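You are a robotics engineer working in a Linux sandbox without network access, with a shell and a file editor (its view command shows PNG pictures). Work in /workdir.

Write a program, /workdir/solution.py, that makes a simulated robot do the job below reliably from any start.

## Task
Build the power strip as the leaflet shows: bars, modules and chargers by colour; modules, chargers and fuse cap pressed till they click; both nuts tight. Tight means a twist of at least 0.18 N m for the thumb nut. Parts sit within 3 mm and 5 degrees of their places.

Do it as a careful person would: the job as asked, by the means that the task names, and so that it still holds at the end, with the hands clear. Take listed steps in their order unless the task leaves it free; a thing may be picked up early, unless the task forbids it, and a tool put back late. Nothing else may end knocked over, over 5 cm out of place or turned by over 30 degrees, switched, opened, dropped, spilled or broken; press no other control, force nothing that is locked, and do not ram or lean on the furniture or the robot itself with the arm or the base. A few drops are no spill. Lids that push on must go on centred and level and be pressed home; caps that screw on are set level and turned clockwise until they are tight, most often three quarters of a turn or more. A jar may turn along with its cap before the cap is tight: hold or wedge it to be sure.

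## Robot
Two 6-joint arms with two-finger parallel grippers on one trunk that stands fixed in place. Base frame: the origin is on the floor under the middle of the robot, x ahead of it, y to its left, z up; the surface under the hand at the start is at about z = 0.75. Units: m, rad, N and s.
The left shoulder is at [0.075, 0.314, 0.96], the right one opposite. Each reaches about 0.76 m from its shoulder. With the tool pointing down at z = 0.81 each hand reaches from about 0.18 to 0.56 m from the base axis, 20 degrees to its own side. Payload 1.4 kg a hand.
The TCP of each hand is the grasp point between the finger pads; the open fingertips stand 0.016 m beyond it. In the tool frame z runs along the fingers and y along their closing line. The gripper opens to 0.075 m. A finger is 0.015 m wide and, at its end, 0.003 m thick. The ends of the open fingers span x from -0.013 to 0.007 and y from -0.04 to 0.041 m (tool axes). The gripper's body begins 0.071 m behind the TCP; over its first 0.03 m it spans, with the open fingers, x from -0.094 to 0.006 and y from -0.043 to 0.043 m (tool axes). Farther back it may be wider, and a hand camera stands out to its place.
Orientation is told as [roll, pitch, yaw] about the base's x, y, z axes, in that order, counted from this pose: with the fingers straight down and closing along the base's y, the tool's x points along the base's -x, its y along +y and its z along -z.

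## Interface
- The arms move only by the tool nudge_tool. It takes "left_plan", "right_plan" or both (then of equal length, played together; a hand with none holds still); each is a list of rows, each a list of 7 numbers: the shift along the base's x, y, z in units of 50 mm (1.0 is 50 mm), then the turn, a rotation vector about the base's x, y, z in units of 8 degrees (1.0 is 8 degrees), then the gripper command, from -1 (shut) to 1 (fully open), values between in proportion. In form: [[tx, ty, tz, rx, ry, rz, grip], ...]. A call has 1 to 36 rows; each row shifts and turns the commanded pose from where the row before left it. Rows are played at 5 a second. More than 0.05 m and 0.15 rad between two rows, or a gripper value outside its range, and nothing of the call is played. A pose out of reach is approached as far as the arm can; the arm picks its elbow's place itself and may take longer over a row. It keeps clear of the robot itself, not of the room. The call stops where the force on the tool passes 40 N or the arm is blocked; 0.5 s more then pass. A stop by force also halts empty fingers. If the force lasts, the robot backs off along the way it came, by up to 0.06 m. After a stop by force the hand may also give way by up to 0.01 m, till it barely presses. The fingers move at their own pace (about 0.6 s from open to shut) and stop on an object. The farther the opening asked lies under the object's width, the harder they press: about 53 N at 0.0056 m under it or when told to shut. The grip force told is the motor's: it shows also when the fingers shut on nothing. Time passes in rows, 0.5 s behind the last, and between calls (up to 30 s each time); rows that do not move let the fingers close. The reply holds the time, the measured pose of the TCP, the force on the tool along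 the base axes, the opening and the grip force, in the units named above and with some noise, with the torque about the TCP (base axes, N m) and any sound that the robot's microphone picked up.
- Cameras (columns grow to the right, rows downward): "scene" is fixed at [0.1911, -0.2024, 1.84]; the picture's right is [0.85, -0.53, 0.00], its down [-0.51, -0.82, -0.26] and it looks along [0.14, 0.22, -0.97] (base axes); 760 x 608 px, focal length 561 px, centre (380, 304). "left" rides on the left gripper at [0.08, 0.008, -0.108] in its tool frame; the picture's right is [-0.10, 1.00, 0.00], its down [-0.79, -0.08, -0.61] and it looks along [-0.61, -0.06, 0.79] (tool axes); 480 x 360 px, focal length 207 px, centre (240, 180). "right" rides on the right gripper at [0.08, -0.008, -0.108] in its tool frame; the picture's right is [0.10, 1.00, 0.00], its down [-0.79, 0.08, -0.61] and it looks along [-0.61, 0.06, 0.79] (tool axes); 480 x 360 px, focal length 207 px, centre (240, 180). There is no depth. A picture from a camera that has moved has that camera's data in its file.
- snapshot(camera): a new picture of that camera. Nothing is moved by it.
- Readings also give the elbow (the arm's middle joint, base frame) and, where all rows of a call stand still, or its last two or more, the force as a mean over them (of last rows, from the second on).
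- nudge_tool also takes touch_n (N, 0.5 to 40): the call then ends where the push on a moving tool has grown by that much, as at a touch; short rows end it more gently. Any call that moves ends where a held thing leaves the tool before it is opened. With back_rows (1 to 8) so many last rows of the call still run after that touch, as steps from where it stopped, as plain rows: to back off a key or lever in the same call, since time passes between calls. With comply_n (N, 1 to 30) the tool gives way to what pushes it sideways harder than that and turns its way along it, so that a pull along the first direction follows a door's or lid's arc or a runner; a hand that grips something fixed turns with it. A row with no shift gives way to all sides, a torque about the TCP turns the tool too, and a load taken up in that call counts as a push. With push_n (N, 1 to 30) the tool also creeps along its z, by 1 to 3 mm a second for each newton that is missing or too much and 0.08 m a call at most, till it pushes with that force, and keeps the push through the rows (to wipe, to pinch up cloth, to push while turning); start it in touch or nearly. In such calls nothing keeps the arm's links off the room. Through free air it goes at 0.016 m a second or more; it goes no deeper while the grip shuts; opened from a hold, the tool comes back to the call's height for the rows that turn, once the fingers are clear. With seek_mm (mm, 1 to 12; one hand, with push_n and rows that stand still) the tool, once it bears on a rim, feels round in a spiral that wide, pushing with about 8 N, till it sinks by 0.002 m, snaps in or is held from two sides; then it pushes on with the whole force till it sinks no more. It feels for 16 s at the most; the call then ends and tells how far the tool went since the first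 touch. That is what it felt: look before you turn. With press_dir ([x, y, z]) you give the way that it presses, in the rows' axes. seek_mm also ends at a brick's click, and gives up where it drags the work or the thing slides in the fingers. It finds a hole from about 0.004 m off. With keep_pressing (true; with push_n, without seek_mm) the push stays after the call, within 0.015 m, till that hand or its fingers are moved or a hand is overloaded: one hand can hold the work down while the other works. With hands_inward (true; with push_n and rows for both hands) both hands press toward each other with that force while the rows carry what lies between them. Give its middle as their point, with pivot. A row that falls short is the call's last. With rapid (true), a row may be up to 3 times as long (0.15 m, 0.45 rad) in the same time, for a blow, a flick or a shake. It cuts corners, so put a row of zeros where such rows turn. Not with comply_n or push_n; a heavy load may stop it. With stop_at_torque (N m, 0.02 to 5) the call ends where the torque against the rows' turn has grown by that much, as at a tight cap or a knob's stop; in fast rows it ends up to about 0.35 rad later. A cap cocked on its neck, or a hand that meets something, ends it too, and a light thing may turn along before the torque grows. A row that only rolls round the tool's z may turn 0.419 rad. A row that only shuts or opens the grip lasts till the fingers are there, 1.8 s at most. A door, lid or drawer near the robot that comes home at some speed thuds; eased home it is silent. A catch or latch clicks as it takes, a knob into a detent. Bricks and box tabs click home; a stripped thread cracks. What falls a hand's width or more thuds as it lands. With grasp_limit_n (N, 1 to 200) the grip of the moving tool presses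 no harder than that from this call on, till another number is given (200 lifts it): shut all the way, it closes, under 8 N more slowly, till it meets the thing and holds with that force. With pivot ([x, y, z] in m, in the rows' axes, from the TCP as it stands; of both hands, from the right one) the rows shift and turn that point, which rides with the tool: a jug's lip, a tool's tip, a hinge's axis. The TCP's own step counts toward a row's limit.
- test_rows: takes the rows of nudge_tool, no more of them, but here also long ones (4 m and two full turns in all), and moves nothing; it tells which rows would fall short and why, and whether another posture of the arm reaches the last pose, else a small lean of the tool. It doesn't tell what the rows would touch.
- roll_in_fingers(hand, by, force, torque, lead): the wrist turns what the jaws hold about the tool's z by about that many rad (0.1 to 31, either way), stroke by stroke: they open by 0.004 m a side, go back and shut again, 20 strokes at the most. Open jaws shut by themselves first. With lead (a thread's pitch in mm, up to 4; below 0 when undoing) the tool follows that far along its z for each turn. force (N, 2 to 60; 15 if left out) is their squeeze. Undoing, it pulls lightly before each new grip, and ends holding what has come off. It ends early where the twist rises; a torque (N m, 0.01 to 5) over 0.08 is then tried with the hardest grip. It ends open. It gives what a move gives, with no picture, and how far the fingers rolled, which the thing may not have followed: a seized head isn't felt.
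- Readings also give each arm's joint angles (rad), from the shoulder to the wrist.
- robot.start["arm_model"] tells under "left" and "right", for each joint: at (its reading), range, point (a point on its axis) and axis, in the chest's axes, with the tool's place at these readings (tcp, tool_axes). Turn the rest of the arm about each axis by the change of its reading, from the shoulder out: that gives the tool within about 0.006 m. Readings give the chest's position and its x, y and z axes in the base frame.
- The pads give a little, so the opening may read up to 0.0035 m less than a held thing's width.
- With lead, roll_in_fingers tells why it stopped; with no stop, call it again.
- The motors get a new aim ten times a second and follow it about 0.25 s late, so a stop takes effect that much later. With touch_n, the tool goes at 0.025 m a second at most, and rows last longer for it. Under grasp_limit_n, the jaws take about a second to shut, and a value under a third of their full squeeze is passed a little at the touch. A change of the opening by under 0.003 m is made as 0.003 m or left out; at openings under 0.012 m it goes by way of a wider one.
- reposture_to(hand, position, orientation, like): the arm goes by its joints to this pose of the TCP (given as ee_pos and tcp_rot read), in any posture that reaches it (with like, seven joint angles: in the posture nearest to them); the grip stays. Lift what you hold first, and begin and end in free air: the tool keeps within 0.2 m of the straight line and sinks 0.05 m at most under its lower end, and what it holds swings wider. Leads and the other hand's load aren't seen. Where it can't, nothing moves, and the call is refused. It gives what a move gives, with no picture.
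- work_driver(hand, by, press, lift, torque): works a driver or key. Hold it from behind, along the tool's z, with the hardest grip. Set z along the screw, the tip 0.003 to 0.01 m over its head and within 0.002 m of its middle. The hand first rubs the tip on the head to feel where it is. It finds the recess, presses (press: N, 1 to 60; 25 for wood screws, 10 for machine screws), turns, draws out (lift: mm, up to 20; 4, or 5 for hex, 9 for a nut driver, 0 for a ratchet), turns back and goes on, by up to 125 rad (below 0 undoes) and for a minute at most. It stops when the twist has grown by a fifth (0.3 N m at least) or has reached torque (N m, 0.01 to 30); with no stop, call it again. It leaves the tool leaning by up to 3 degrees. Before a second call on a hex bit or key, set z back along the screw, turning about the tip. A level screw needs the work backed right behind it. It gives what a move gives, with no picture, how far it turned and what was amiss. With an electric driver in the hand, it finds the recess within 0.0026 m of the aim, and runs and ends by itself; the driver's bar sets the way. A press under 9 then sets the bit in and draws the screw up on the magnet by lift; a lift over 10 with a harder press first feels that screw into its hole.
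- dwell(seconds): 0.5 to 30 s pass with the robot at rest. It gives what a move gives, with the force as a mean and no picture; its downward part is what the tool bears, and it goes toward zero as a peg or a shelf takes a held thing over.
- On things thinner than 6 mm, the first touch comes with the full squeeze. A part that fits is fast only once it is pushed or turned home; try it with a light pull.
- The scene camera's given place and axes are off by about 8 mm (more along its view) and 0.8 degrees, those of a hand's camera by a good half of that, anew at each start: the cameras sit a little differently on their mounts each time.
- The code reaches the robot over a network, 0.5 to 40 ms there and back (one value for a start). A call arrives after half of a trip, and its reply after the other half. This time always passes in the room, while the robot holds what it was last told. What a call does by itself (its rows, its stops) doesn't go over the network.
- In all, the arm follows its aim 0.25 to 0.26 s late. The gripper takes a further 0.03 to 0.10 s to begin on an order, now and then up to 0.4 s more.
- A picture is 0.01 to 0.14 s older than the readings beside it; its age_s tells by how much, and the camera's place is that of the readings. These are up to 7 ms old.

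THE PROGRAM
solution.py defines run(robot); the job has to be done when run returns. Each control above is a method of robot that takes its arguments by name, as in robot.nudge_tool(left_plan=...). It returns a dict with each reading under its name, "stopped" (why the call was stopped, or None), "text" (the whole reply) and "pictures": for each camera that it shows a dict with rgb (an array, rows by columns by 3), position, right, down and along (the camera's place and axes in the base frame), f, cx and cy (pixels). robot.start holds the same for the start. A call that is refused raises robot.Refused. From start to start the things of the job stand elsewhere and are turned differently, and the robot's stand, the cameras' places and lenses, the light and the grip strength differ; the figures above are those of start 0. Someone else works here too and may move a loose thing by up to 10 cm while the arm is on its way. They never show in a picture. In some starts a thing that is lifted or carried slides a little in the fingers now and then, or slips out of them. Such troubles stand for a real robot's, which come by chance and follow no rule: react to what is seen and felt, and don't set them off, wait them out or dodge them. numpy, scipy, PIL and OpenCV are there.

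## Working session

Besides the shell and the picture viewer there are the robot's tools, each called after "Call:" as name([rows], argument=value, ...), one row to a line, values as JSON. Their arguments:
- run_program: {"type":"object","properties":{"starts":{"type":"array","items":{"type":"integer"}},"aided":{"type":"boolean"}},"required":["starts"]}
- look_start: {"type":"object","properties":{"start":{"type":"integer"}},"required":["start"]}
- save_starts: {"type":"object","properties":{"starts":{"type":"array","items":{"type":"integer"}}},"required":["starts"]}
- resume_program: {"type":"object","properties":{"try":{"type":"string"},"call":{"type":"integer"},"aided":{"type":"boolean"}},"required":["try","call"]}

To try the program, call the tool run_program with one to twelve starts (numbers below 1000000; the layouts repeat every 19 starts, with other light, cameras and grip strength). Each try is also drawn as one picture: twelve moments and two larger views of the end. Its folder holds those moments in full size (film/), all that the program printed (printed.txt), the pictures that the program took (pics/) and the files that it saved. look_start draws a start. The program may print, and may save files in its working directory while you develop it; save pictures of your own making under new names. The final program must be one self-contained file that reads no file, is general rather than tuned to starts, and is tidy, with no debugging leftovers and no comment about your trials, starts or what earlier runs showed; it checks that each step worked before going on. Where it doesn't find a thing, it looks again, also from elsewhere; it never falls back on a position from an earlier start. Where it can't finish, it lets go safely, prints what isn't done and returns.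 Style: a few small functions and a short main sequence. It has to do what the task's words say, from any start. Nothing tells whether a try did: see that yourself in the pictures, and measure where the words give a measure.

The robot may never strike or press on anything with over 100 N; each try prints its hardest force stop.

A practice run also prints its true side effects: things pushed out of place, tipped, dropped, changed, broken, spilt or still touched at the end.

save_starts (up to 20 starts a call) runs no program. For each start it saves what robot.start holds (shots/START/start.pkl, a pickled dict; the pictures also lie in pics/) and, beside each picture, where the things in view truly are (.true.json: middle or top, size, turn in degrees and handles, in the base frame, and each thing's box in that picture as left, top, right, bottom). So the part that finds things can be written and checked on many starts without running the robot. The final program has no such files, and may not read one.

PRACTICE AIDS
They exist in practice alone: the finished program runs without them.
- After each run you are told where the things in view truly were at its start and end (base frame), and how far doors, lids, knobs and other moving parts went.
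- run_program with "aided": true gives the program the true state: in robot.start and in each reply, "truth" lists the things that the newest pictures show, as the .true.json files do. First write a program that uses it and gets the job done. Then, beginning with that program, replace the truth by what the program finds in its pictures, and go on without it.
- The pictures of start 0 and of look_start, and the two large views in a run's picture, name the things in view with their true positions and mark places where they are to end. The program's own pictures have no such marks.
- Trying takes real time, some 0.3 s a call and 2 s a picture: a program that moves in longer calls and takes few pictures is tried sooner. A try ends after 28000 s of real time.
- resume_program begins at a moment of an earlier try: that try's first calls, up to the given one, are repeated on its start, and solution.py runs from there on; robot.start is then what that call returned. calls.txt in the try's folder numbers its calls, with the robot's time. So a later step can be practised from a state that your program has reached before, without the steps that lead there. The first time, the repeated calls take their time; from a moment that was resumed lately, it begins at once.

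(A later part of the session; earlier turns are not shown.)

```bash
cd /workdir && cat src/k_skills.py
```

```text
# ---------------------------------------------------------------- picking up and setting down

def backed(hand, height):
    """A tool pose drawn up along the fingers' faces."""
    return moved(hand, unit(Z - hand[2, 1] * hand[:3, 1]) * height)


def park(rig, arm):
    if not arm.held and size(gap(arm.where(), lookout(arm, *PARKED))[:3]) > 0.04:
        rig.follow(arm, route(rig.world, arm, lookout(arm, *PARKED)))


def travel(rig, arm, T):
    park(rig, rig.other(arm))
    rig.follow(arm, route(rig.world, arm, T), rest=2)


def distance(part, point):
    inside = apply(inv(part.where()), point)
    return size(inside - np.clip(inside, part.shape.low, part.shape.high))


def slips(part, eye=None):
    """How a part may have moved since it was last seen: it slides down and swings between the fingers, or is nudged on the table.

    Left out is what this eye could not tell: a hand sees its own bar edge on, the other one sees small parts
    from too far, and a shaded bar shows no ends."""
    if not isinstance(part.parent, Arm):
        return [] if part.parent else [np.diag(doubt((4, 4, 0), (0, 0, 1.5 if part.long else 6)) ** 2)]
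    slide = np.r_[part.parent.where()[2, :3] * [4 * MM, 0, 4 * MM], 0, 0, 0]
    swing = carried(PAD, part.local)[:, 4] * 6 * DEG
    if eye and (part.kind == "bar" if eye is part.parent else not part.long):
        return []
    if part.shape is SHADED_BAR:
        return [np.diag(doubt(0.2, 0.2) ** 2) + np.outer(swing, swing) / 4]
    return [np.diag(doubt((2 if part.long else 0.8, 0.3, 1.5), 0.5) ** 2) + np.outer(slide, slide) + np.outer(swing, swing)]


def look(rig, arm, *wanted):
    """Measures the wanted things and those near a hand in a new picture. Gives those that are where they should be.

    The fuse is too slim to be told from the fingers that hold it."""
    view, world = rig.view(arm), rig.world
    near = [p for p in world.parts if p.kind != "leaflet" and not (p.kind == "fuse" and p is arm.held)
            and (p in wanted or distance(p, arm.where()[:3, 3]) < 0.08)]
    for part in near:
        if part.shape is SHADED_BAR and part.parent is rig.other(arm):
            world.loosen(part, slips(part)[0] / 16)
    seen = [p for p in sorted(near, key=lambda p: p is not arm.held) if (world.see(arm, view, p, slips(p, arm)) or 0) >= p.proof]
    return seen + [part.parent for part in seen]


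def screened(arm):
    """Tells whether the robot's chest is in the way of a hand's camera."""
    return overhang(apply(arm.where(), SIGHT_LINE)) > 0.012


def sunk(world, part):
    """A part's pose, lowered onto whatever lies under it."""
    return raised(part.where(), -max(Relief(world, [part]).room(part.where()[None], part.shape.points, 0)[0], 0))


def view_from(rig, arm, T):
    arm.opening = OPEN
    travel(rig, arm, T)
    return rig.view(arm)


def examine(rig, part, record=0.6):
    """Looks at a dropped part from near by and from three sides. Tells whether it is there."""
    world, place, views = rig.world, apply(part.where(), part.shape.middle), []
    for side in (-80, 0, 80):
        posts = np.array([hand_pose(place + Z * height, side + yaw, pitch) @ shifted(z=-30)
                          for height in (0.03, 0.06) for yaw in (-25, 0, 25) for pitch in (-15, 5, 25, 45)])
        costs = hand_costs(rig.arms, Relief(world), raised(posts, -0.01), 0.06) + 50 * posts[:, 2, 3]
        if np.isfinite(costs.min()):
            views.append(view_from(rig, rig.arms[costs.min(1).argmin()], posts[costs.min(0).argmin()]))
    part.inspected, record = True, record - 0.15 * (part.kind == "fuse")
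    with world.looking_back():
        return not views or settle_on(world, views, part, with_tumbles(world, views, part, [(part.where(), doubt(2, 3))]), record)


def find_again(rig, part):
    """Looks for a part around where it was last, then from ever more places. After many failures it may have been knocked over."""
    last, views = sunk(rig.world, part), []
    posts = [(arm, lookout(arm, *place)) for arm in rig.arms for place in other_lookouts()]
    posts.sort(key=lambda post: size(post[1][:3, 3] - last[:3, 3]))
    part.shape, part.inspected = SHAPES[part.name], False
    part.dropped = (part.dropped or len(part.failed) > 2) and last[0, 3] > 0 and not part.long
    for group, reach, record in ((posts[:4], 0.16, 0.6), (posts[4:8], 0.3, 0.55), (posts[8:], 0.3 if part.dropped else 2, 0.4)):
        views += [view_from(rig, *post) for post in sorted(group, key=lambda post: post[0].side)]
        if identify(rig, views, part, size(GRID - last[:2, 3]) < reach, [(last, doubt(mm, mm)) for mm in (2, 5, 10)]):
            if part.parent or not part.dropped or examine(rig, part, record):
                return
    part.parent, part.local = None, last
    raise Trouble("it was not found")


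def inspect(rig, arm, part):
    """Makes sure, from near by, that a part on its side does not lie the other way round."""
    part.inspected, before = True, part.where()
    if before[2, 2] < 0.5 and not part.long:
        guesses = [(T, lying_doubt(part, 4, 4)) for T in lookalikes(part, before)]
        views, known = [rig.view(arm)], rig.world.saved()
        if settle_on(rig.world, views, part, guesses) and size(gap(part.where(), before)[3:]) > 1:
            raise Trouble("it lies another way round")
        rig.world.restore(known)


def check_markings(rig, arm, module):
    """Makes sure that a module does not stand a quarter turn from how it was thought to."""
    view, T = rig.view(arm), inv(arm.where() @ arm.mount) @ module.where()
    if markings(view, module.shape, T @ turned(Z, 90)) > markings(view, module.shape, T) + 0.1:
        module.local = module.local @ turned(Z, 90)
        raise Trouble("it stands another way round")


def gape(world, part, hand, width):
    """How far the fingers can open around a part."""
    relief = Relief(world, [part])
    fitting = [extra for extra, margin in GAPES if relief.room(hand[None], fingers_at(width + extra), margin)[0] > 0]
    return min(width + max(fitting, default=GAPES[-1][0] + MM), OPEN)


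def let_go(rig, arm, part):
    arm.held = None
    rig.ease(arm)
    rig.grip(arm, gape(rig.world, part, arm.where(), arm.width + MM))
    rig.line(arm, backed(arm.where(), 0.045))


def approach(rig, arm, part, grasp, width):
    """Brings the open fingers around a part, looking at it on the way. By a flat bar the nearer finger keeps close to its edge."""
    tips = apply(part.where() @ grasp, fingers_at(width + 0.025))[:, 2].min()
    clear = apply(part.where(), part.shape.corners)[:, 2].max() - tips + 6 * MM
    arm.opening = min(width + 0.025, OPEN)
    above = backed(part.where() @ grasp, clear + 0.02)
    travel(rig, arm, moved(above, X * overhang(apply(above, SIGHT_LINE))))
    if not part.inspected:
        inspect(rig, arm, part)
    for _ in range(2):
        if part not in look(rig, arm, part) and not screened(arm):
            rig.world.forget(part)
            raise Trouble("it is not where it was")
        if part.kind == "module" and not part.fallen():
            check_markings(rig, arm, part)
        arm.opening = gape(rig.world, part, part.where() @ grasp, width)
        hand = moved(part.where() @ grasp, X * (arm.opening / 2 - 12 * MM) * (width == BAR_HEIGHT))
        rig.reach(arm, backed(hand, clear), 1.5 * MM)
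    rig.reach(arm, hand, (2.5 if part.kind == "bar" else 1.2) * MM)
    if clear < 11 * MM:
        rig.line(arm, hand, press=3, learn=0)
        if width == BAR_HEIGHT and arm.where()[0, 3] > hand[0, 3] + 2 * MM:
            raise Trouble("a finger has come down on it")


def holds(arm):
    return arm.held and arm.width > max(arm.held_width - 5 * MM, 0.8 * MM)


def levered(arm):
    """The tool pose at which a hand has levered its bar up about the farther end."""
    end = -np.sign(inv(arm.held.local)[0, 3])
    pivot = arm.held.homes[-1] @ shifted(145 * end, 0, -9)
    return pivot @ turned(Y, 9 * end) @ inv(pivot) @ arm.where()


def lift(rig, arm, top):
    """Draws the held part up, ever harder if it sticks."""
    for pull in (0, 3, 6, 10, 15, 21):
        rig.line(arm, top, 0.006, press=-pull, learn=0)
        arm.held.kind == "bar" and (rig.view(arm), told(arm.held))  #D
        if arm.where()[2, 3] > top[2, 3] - 0.014:
            break
    else:
        raise Trouble("it is stuck")
    if pull:
        rig.follow(arm, [arm.q], learn=0)


def pick(rig, arm, part, taken, held, width):
    world, giver, tips = rig.world, part.parent, not np.allclose(taken, held)
    part.taken, leans = part.where() @ taken, size(gap(taken, held)[3:]) > 14 * DEG
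    approach(rig, arm, part, taken @ shifted(z=-6 * leans), width)
    if leans:
        rig.line(arm, part.where() @ taken, press=2, learn=0)
    look(rig, arm); told(part)  #D
    part.homes += [part.where()] * (giver not in rig.arms)
    for squeeze in (6,) if tips else (15, 200) if part.long and width != BAR_HEIGHT else (200,):
        rig.grip(arm, 0, squeeze)
    if not max(width - 4 * MM, MM) < arm.width < width + (6 if tips else 1.8 if part.kind == "bar" else 4) * MM:
        part.stuck += width == BAR_HEIGHT and bool(part.failed)
        raise Trouble("the fingers did not close on it")
    world.attach(part, arm, doubt((0.5, 4, 0.5), (40 if tips else 3, 1, 5)))
    world.expect(part, inv(held), doubt((50, 0.5, 50), (1, 50, 1)))
    arm.held, arm.held_width, part.shape = part, width, SHAPES[part.name]
    if giver in rig.arms:
        let_go(rig, giver, part)
    elif leans and arm.width > width:
        lift(rig, arm, levered(arm))
        rig.grip(arm, 0)
        lift(rig, arm, levered(arm))
    else:
        lift(rig, arm, raised(arm.where(), 0.03))
    if tips:
        rig.grip(arm, 0)
    if part not in look(rig, arm, part) and not ((part.long or part.kind == "fuse" or screened(arm)) and holds(arm)):
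        raise Trouble("it is not held as it should be")
    told(part); note("in hand", gap(part.local, inv(held)), arm.width)  #D


def on_free_spots(rig, part, rests):
    """Poses at which a part rests in one of these ways, where it lies or where other parts lay."""
    spots = rig.spots + [part.where()[:2, 3]] * (part.parent is None)
    stops = np.concatenate([pose([*spot, 0]) @ turned(Z, yaw) @ rests for spot in spots for yaw in range(0, 360, 15)])
    return list(stops[Relief(rig.world, [part]).room(stops, part.shape.points[::3], 4) > -MM])


def free_stops(rig, part):
    """Poses at which a part can be left for a while; for the plate, farther out on its stand."""
    tipped = part.parent is None and part.tipped()
    if part.kind == "plate" and part.parent is None and part.where()[0, 3] < CHEST_HIGH[0] + 0.07:
        return [moved(part.where(), X * out) for out in (0.02, 0.026, 0.032)]
    if part.long or part.kind == "fuse" and not tipped:
        return []
    return on_free_spots(rig, part, [lying(part.shape, pose(axes=part.where()[:3, :3])) if tipped else usual_rests(part)[-1]])


def set_down(rig, arm, T):
    part = arm.held
    travel(rig, arm, raised(T, 0.02) @ inv(part.local))
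    look(rig, arm)
    with suppress(Trouble):
        rig.reach(arm, raised(T, 5 * MM) @ inv(part.local), 1.5 * MM)
    rig.line(arm, T @ inv(part.local), 0.004, press=1.5, learn=0)
    part.shape = SHAPES[part.name]
    rig.world.put(part, None, T, lying_doubt(part, 3, 4))
    let_go(rig, arm, part)


def shove(rig, arm, part, grasp):
    """Pushes a flat bar a little away from the robot, clear of any low thing on which the nearer finger would stand."""
    approach(rig, arm, part, grasp, BAR_HEIGHT)
    start = arm.where()
    outward = start[:3, 1] * np.sign(start[0, 1]) * [1, 1, 0]
    for way in np.arange(12, 50, 4) * MM:
        rig.follow(arm, [arm.joints_for(moved(start, outward * way))], press=1.5, learn=0)
        pushed = max(gap(arm.where(), start)[:3] @ outward - (arm.width - BAR_HEIGHT) / 2, 0)
        if pushed > 6 * MM:
            break
    rig.world.put(part, None, moved(part.where(), outward * pushed * 0.8), lying_doubt(part, 4, 4))
    rig.follow(arm, [arm.q], press=1.5, learn=0)


def offer(rig, part):
    """Lifts a bar that lies flat by its edges and holds it up tilted, so that the other hand can take it by its faces."""
    T = part.where()
    side = 1 if T[1, 3] > 0 else -1
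    lying_ahead = turned(Z, 90 * np.sign(T[1, 0]) - heading(T[:3, 0])) @ pose(axes=T[:3, :3])
    meeting = pose([0.35, -0.06 * side, 0.87]) @ turned(Z, -50 * side) @ turned(Y, -45) @ lying_ahead
    arm, grasp, _ = cheapest_way(rig.world, part, Grasps(part, [45 * side * np.sign(T[1, 0])]), [meeting], [])
    if not part.homes and T[0, 3] < 0.57:
        shove(rig, arm, part, grasp[0])
    pick(rig, arm, part, *grasp)
    travel(rig, arm, meeting @ inv(part.local))
    return Grasps(part, [-10 * side * np.sign(T[1, 0])])


LEANS = np.array([hand_pose(Z * 0, 0, pitch) for pitch in range(-40, 56, 5)])


def put_away(rig, arm):
    """Sets the held part down where it came from or on a free spot: upright, or else so that it can be taken to be turned on."""
    part, stands, relief = arm.held, arm.held.kind in FALLEN_HOLDS, Relief(rig.world, [arm.held])
    tilted = on_free_spots(rig, part, [lying(part.shape, lean @ part.local) for lean in LEANS]) if stands else []
    homes = [home for other in rig.kit if other is part or other.fitted and other.kind == part.kind == "bar" for home in other.homes]
    stops = np.array([*homes, *free_stops(rig, part), *tilted])
    hands, tilts = stops @ inv(part.local), stands * tilt(stops)
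    costs = hand_costs([arm], relief, hands, arm.width, 0.02)[0] + 0.3 * tilts
    again = [hand_costs(rig.arms, relief, hands[tilts > 55] @ PAD @ turned(Y, pitch) @ inv(PAD), arm.width, 0.045) for pitch in (-65, 65)]
    costs[tilts > 55] += np.min(again, (0, 1)).clip(0, 15)
    set_down(rig, arm, stops[costs.argmin()] if np.isfinite(costs.min()) else sunk(rig.world, part))


def turn_up(rig, part):
    """Takes up a fallen part, turns it as near to upright as the hand can, and lets it tip the rest of the way."""
    grasps = Grasps(part)
    grasps.costs += 0.6 * tilt(LEANS[:, None] @ np.linalg.inv(grasps.held)).min(0)
    arm, grasp, _ = cheapest_way(rig.world, part, grasps, [part.where()], [])
    pick(rig, arm, part, *grasp)
    put_away(rig, arm)
    note("TURNED", part.name, tilt(part.where()))  #D
    if not examine(rig, part):
        find_again(rig, part)


def roomiest_step(relief, part):
    """The short step over the table that frees a part best and brings it within easier reach."""
    steps, lowest = np.c_[disc(0.05), np.zeros((16, 4))], apply(part.where(), part.shape.corners)[:, 2].min()
    ends = [many_moved(raised(part.where(), TABLE - lowest), steps * share) for share in (0.5, 1)]
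    crowding = sum(relief.room(end, part.shape.points, margin) < -4 * MM for end in ends for margin in (0, 4, 7, 12, 18))
    return steps[np.argmin(crowding + 300 * (ends[1][:, 0, 3] - 0.42) ** 2 + RANDOM.random(len(steps)))]


def drag(rig, part):
    """Draws a part that no hand can take aside, with the shut fingertips pressed on its top."""
    relief, above = Relief(rig.world, [part]), pose(apply(part.where(), part.shape.middle) + Z) @ DOWN
    top, step = above[:3, 3] - Z * part.shape.cast(inv(above) @ part.where(), Z[None])[0], roomiest_step(relief, part)
    hands = np.array([hand_pose(top, yaw, pitch) @ shifted(z=-16) for yaw in range(-120, 121, 15) for pitch in range(0, 56, 5)])
    costs = hand_costs(rig.arms, relief, hands, 0, 0.02)
    if np.isfinite(costs.min()):
        arm, hand = rig.arms[costs.min(1).argmin()], hands[costs.min(0).argmin()]
        arm.opening = 0
        travel(rig, arm, raised(hand, 0.02))
        rig.reach(arm, raised(hand, 0.01), 2 * MM)
        for T in (hand, moved(hand, step)):
            rig.line(arm, T, 0.004, press=3, learn=0)
        part.parent, part.local = None, moved(part.where(), step)
        rig.line(arm, raised(arm.where(), 0.03))
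        find_again(rig, part)


def lose(rig, part):
    """Notes that a part has left the hand. Right over its seat it has dropped into it; else it has to be looked for."""
    if part.seat is not None and size(offset(rig, part, part.seat)[:3] * [1, 1, 0.1]) < 4 * MM:
        _, _, depth, pushes = FITS[part.kind]
        return rig.world.put(part, rig.chassis, raised(part.seat, depth * MM * (len(pushes) > 1)), doubt((1, 1, 3), 2))
    part.dropped = True
    rig.world.attach(part, None, doubt(1, 1))
    rig.world.forget(part)


def measure_held(rig, arm):
    """Measures the held part anew; a small one that does not show has slid far down."""
    part = arm.held
    part.shape = SHAPES[part.name]
    rig.world.attach(part, arm, slips(part)[0] * part.long)
    if part not in look(rig, arm, part) and not (part.long or part.kind == "fuse"):
        rig.world.put(part, arm, inv(arm.where()) @ raised(part.where(), -0.014), slips(part)[0])
        look(rig, arm, part)


def free_hands(rig, for_good=False):
    """Empties the hands after trouble. On its way to its seat, a part that cannot be left on the table is kept for another try."""
    for arm in rig.arms:
        part = arm.held
        if holds(arm):
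            measure_held(rig, arm)
            if for_good or part.seat is None or free_stops(rig, part) or part.kind == "bar" and len(part.failed) % 3 == 0:
                put_away(rig, arm)
        elif part or arm.opening == 0:
            if part:
                lose(rig, part)
            let_go(rig, arm, part)


# ---------------------------------------------------------------- putting in place

# For each kind: its height in place, how far above that it meets a rim, and is past it (mm), and the pushes that seat it (N).
CLICK = [14, 22, 29, 34, 34]
TIGHT = 0.36
FITS = {"bar": (17, 20, 4, [5]), "deck": (28, 41, 31, [4]), "module": (33.1, 4, 3, CLICK), "block": (33, 36, 28, [4]),
        "plate": (53, 16, 3, [6]), "nut": (63, 6, 3, [2]), "fuse": (49, 16, 14.5, [14, 22, 30, 30]), "cap": (61, 12, 2.8, CLICK),
        "charger": (61.4, 16, 13, CLICK)}


def seats(part, end=0):
    """The poses on the chassis at which a part is in its place."""
    colour = "black" if part.kind in ("fuse", "cap") else part.name.split()[0]
    x, y = (0, BARS[colour]) if part.kind == "bar" else (BAYS.get(colour, end * STUD), 0)
    yaws = range(0, 360, {"deck": 360, "nut": 15, "fuse": 15, "cap": 15}.get(part.kind, 180))
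    rolls = (0, 180) if part.kind == "bar" else (0,)
    return [shifted(x, y, FITS[part.kind][0]) @ turned(Z, yaw) @ turned(X, roll) for yaw in yaws for roll in rolls]


def offset(rig, part, seat):
    return gap(inv(rig.chassis.where()) @ part.where(), seat)


def holding_at(rig, part, seat, step):
    """The tool pose that holds a part this step away from its seat."""
    return rig.chassis.where() @ moved(seat, np.array(step)) @ inv(part.local)


def post_watcher(rig, arm, part, seat):
    """Brings the free hand's camera to where it sees a part go into its seat from the side."""
    place, worker = (rig.chassis.where() @ seat)[:3, 3], apply(holding_at(rig, part, seat, Z * 0), BULK_POINTS)
    y = arm.side * max(place[1] * arm.side + (0.22 if part.long else 0.17), (worker[:, 1] * arm.side).max() + 0.125, -0.02)
    arm.opening = 0.02
    posts = np.array([hand_pose([place[0] + 0.03 - pitch * 2 * MM, y, 0.89], -10 * arm.side, pitch) for pitch in (5, 15, 25, 35)])
    travel(rig, arm, posts[reach_costs(arm, posts).argmin()])
    return arm


def watch_strip(rig, eyes, part):
    """Measures a part over the strip, and makes sure that the strip is where it was, or finds where it has been moved."""
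    before = rig.world.saved()
    for spread in (0, 10, 30, 60):
        rig.world.loosen(rig.chassis, doubt((spread, spread, 0), (0, 0, spread / 10)))
        if all(rig.chassis in look(rig, eye, part, rig.chassis) for eye in eyes[::-1]):
            return
        rig.world.restore(before)
    if not any(rig.chassis in look(rig, eye, rig.chassis) for eye in eyes):
        raise Trouble("the chassis is not where it was")


def height_over(rig, part, seat):
    """How far a part's higher end is over its seat."""
    step = offset(rig, part, seat)
    return step[2] + abs(step[4]) * 0.135 * part.long


def astray(rig, part, seat):
    """How far a part's farther end is beside its seat."""
    step = np.abs(offset(rig, part, seat))
    return step[1] + step[5] * 0.135 * part.long


def press_home(rig, arm, eyes, seat, pushes):
    """Pushes the held part down ever harder. Tells whether it snapped in or, if it is not meant to, got all the way down."""
    rig.line(arm, holding_at(rig, arm.held, seat, Z * 0), 0.005, press=1, learn=0)
    note("  off", offset(rig, arm.held, seat))  #D
    for push in pushes:
        if rig.follow(arm, [arm.q], rest=3, press=push, learn=0) or "snap" in rig.heard:
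            break
    lowest = height_over(rig, arm.held, seat)
    for ease in (3, 0.5)[push < 10:]:
        rig.follow(arm, [arm.q], press=ease, learn=0)
    rebound = max(height_over(rig, arm.held, seat) - lowest, 0) * (arm.held.kind == "bar")
    rig.world.loosen(rig.chassis, doubt((1, 1, 0), (0, 0, 0.3)))
    for eye in eyes * (pushes is not CLICK):
        look(rig, eye, arm.held, rig.chassis)
    note("PRESSED", "snap" in rig.heard, push, offset(rig, arm.held, seat))  #D
    return "snap" in rig.heard if pushes is CLICK else height_over(rig, arm.held, seat) - rebound < 4 * MM


def shake(rig, arm, start):
    """Rubs a part that is caught on the studs to and fro, in ever new directions, while it presses lightly."""
    angles = start + np.arange(7) * 154 * DEG
    rig.follow(arm, [arm.q + arm.strain(4 * np.r_[np.cos(a), np.sin(a), 0, 0, 0, 0]) for a in angles] + [arm.q], press=2, learn=0)
    rig.world.loosen(rig.chassis, doubt((1, 1, 0), (0, 0, 0.3)))


def search_step(rig, part, misses):
    """Where to try after so many misses: along a spiral that is as wide as the part's place is uncertain."""
    slopes = rig.world.relative(part, rig.chassis)[1][:2]
    stride = np.linalg.cholesky(slopes @ rig.world.cov @ slopes.T / 6 + np.eye(2) * (0.35 * MM) ** 2)
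    return stride @ [np.cos(2.4 * misses), np.sin(2.4 * misses)] * np.sqrt(max(misses - 1, 0) * (1 + len(part.failed)))


def work_in(rig, arm, eyes, seat):
    """Lowers the held part into its seat; where it lands on a rim, it is lifted and tried at a new spot."""
    part, misses, stalls, last = arm.held, 0, 0, np.inf
    _, rim, depth, pushes = FITS[part.kind]
    hosts = [p for p in rig.kit if p.kind == "module" and p.fitted and abs(p.seat[0, 3] - seat[0, 3]) < part.shape.high[0]]
    seat = moved(seat, sum([offset(rig, host, host.seat)[:3] / len(hosts) for host in hosts], Z * 0) * [1, 1, 0])
    while misses < 14:
        felt = height_over(rig, part, seat)
        for eye in eyes:
            look(rig, eye, part, rig.chassis, *hosts)
        height = height_over(rig, part, seat)
        stalls = 0 if max(felt, height) < last - MM else stalls + 1
        inside = height < depth * MM or "snap" in rig.heard
        if inside and press_home(rig, arm, eyes, seat, pushes):
            return
        blocked = bool(inside or stalls > 1 or stalls and arm.force[2] > 1.8)
        misses, depth = misses + blocked, max(height / MM - 1, 3 * (pushes is not CLICK)) if inside else depth + 0.3 * blocked
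        if blocked and part.kind == "bar" and height > 15 * MM:
            seat = moved(seat, X * np.clip(offset(rig, part, seat)[4] / DEG * 3, -1.7, 1.7) * MM)
        rise = 5 * MM if blocked else -max((4 + 3 * stalls) * MM, 0.6 * (height - rim * MM))
        aside = search_step(rig, part, misses)
        if blocked and part.kind == "plate" and height < 13 * MM and misses % 4:
            shake(rig, arm, misses)
        else:
            rig.follow(arm, arm.joints_for([holding_at(rig, part, seat, [*aside, height + rise * share]) for share in (0.5, 1)]),
                       learn=0.5 if height + rise > (rim + 2) * MM else np.array([0.4, 0.4, 0, 0, 0, 0.4]) * (not stalls))
        last = np.inf if blocked else height
        note("  off", round(height * 1e3, 1), offset(rig, part, seat), aside * 1e3, blocked, arm.force)  #D
    raise Trouble("it does not go in")


def sits(rig, eyes, part, seat):
    """Tells whether a part that has been let go shows in its seat."""
    if part.kind == "fuse":
        rig.world.put(part, rig.chassis, seat, doubt(1, 2))
    seen = any([part in look(rig, eye, part) for eye in eyes])
    note("PLACED", part.name, seen, offset(rig, part, seat)); told(part); told(rig.chassis)  #D
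    return seen and np.hypot(astray(rig, part, seat), 0.75 * offset(rig, part, seat)[2]) < (2.4 if part.kind == "bar" else 3.3) * MM


def fit(rig, arm, part, seat):
    """Puts the held part into its seat, lets go, and checks that it has stayed there."""
    inject(rig, arm, part, holding_at(rig, part, seat, Z * (FITS[part.kind][1] + 25) * MM))  #D
    travel(rig, arm, holding_at(rig, part, seat, Z * (FITS[part.kind][1] + 25) * MM))
    eyes, rig.heard = [arm, post_watcher(rig, rig.other(arm), part, seat)], ""
    keep("over " + part.name, rig)  #D
    watch_strip(rig, eyes, part)
    if part.kind == "bar":
        part.shape, part.measured_in = SHADED_BAR, None
    work_in(rig, arm, eyes, seat)
    if part.kind == "bar" and astray(rig, part, seat) > 2 * MM:
        raise Trouble("it has missed its clips")
    part.fitted = FITS[part.kind][3] is CLICK
    rig.world.attach(part, rig.chassis, doubt(1.5, 2))
    let_go(rig, arm, part)
    if not (sits(rig, eyes, part, seat) or part.fitted):
        raise Trouble("it does not sit in its place")
    rig.world.expect(part, seat, doubt((1, 1, 1), (0.3, 0.3, 30)) if part.kind in ("nut", "fuse", "cap") else doubt((1, 0.8, 0.3), (0.3, 0.3, 1)))
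    part.fitted = True


def twist_home(rig, arm):
    """Twists ever harder; tells whether what is held withstands the twist of a tight nut."""
    for twist in np.arange(0.5, 1.5, 0.1):
        rig.follow(arm, [arm.q], rest=2, press=2, twist=twist, learn=0)
        if arm.torque[2] > TIGHT:
            return True
    return False


def tighten(rig, nut):
    """Screws a nut down by quarter turns till it is tight."""
    stroke = np.array([turned(Z, -angle) for angle in np.arange(0, 106, 7.5)])
    grasps = np.array([shifted(z=8) @ turned(Z, yaw) @ turned(Y, -pitch) @ DOWN @ inv(PAD)
                       for yaw in np.arange(22.5, 360, 45) for pitch in range(-10, 41, 5)])
    costs = np.array([reach_costs(arm, nut.where() @ stroke[:, None] @ grasps, 0.01).clip(0, 99).mean(0) for arm in rig.arms])
    arm, grasp = rig.arms[costs.min(1).argmin()], grasps[costs.min(0).argmin()]
    approach(rig, arm, nut, grasp, 26.4 * MM)
    joints, opening = arm.joints_for(nut.where() @ stroke[:13] @ grasp), arm.opening
    rig.world.put(nut, rig.chassis, raised(nut.seat, -5.5 * MM), doubt((0.5, 0.5, 2), (0.3, 0.3, 15)))
    for _ in range(50):
        rig.grip(arm, 0)
        nut.strokes += 1
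        if rig.follow(arm, joints[1:], press=2, learn=0, stop_at_torque=0.15) and twist_home(rig, arm):
            rig.follow(arm, [arm.q], learn=0)
            note("TIGHT", _, arm.torque[2])  #D
            if nut.strokes < 12:
                raise Trouble("it jams on its thread")
            return let_go(rig, arm, nut)
        rig.grip(arm, opening)
        rig.follow(arm, joints[size(joints - arm.q).argmin()::-1], learn=0.3)
    nut.fitted = False
    raise Trouble("it does not get tight")


def fetch(rig, part, places):
    """Takes a part up so that it can be brought to one of its places, if need be by way of spots from where it can be taken better."""
    part.seat, part.fitted = None, False
    for _ in range(6):
        if part.fallen():
            turn_up(rig, part)
            continue
        grasps = offer(rig, part) if part.kind == "bar" and part.tipped() else Grasps(part)
        stops = free_stops(rig, part)
        arm, grasp, index = cheapest_way(rig.world, part, grasps, [rig.chassis.where() @ seat for seat in places], stops)
        pick(rig, arm, part, *grasp)
        if index < len(places):
            return places[index]
        set_down(rig, arm, stops[index - len(places)])
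    raise Trouble("it cannot be taken the right way round")
```

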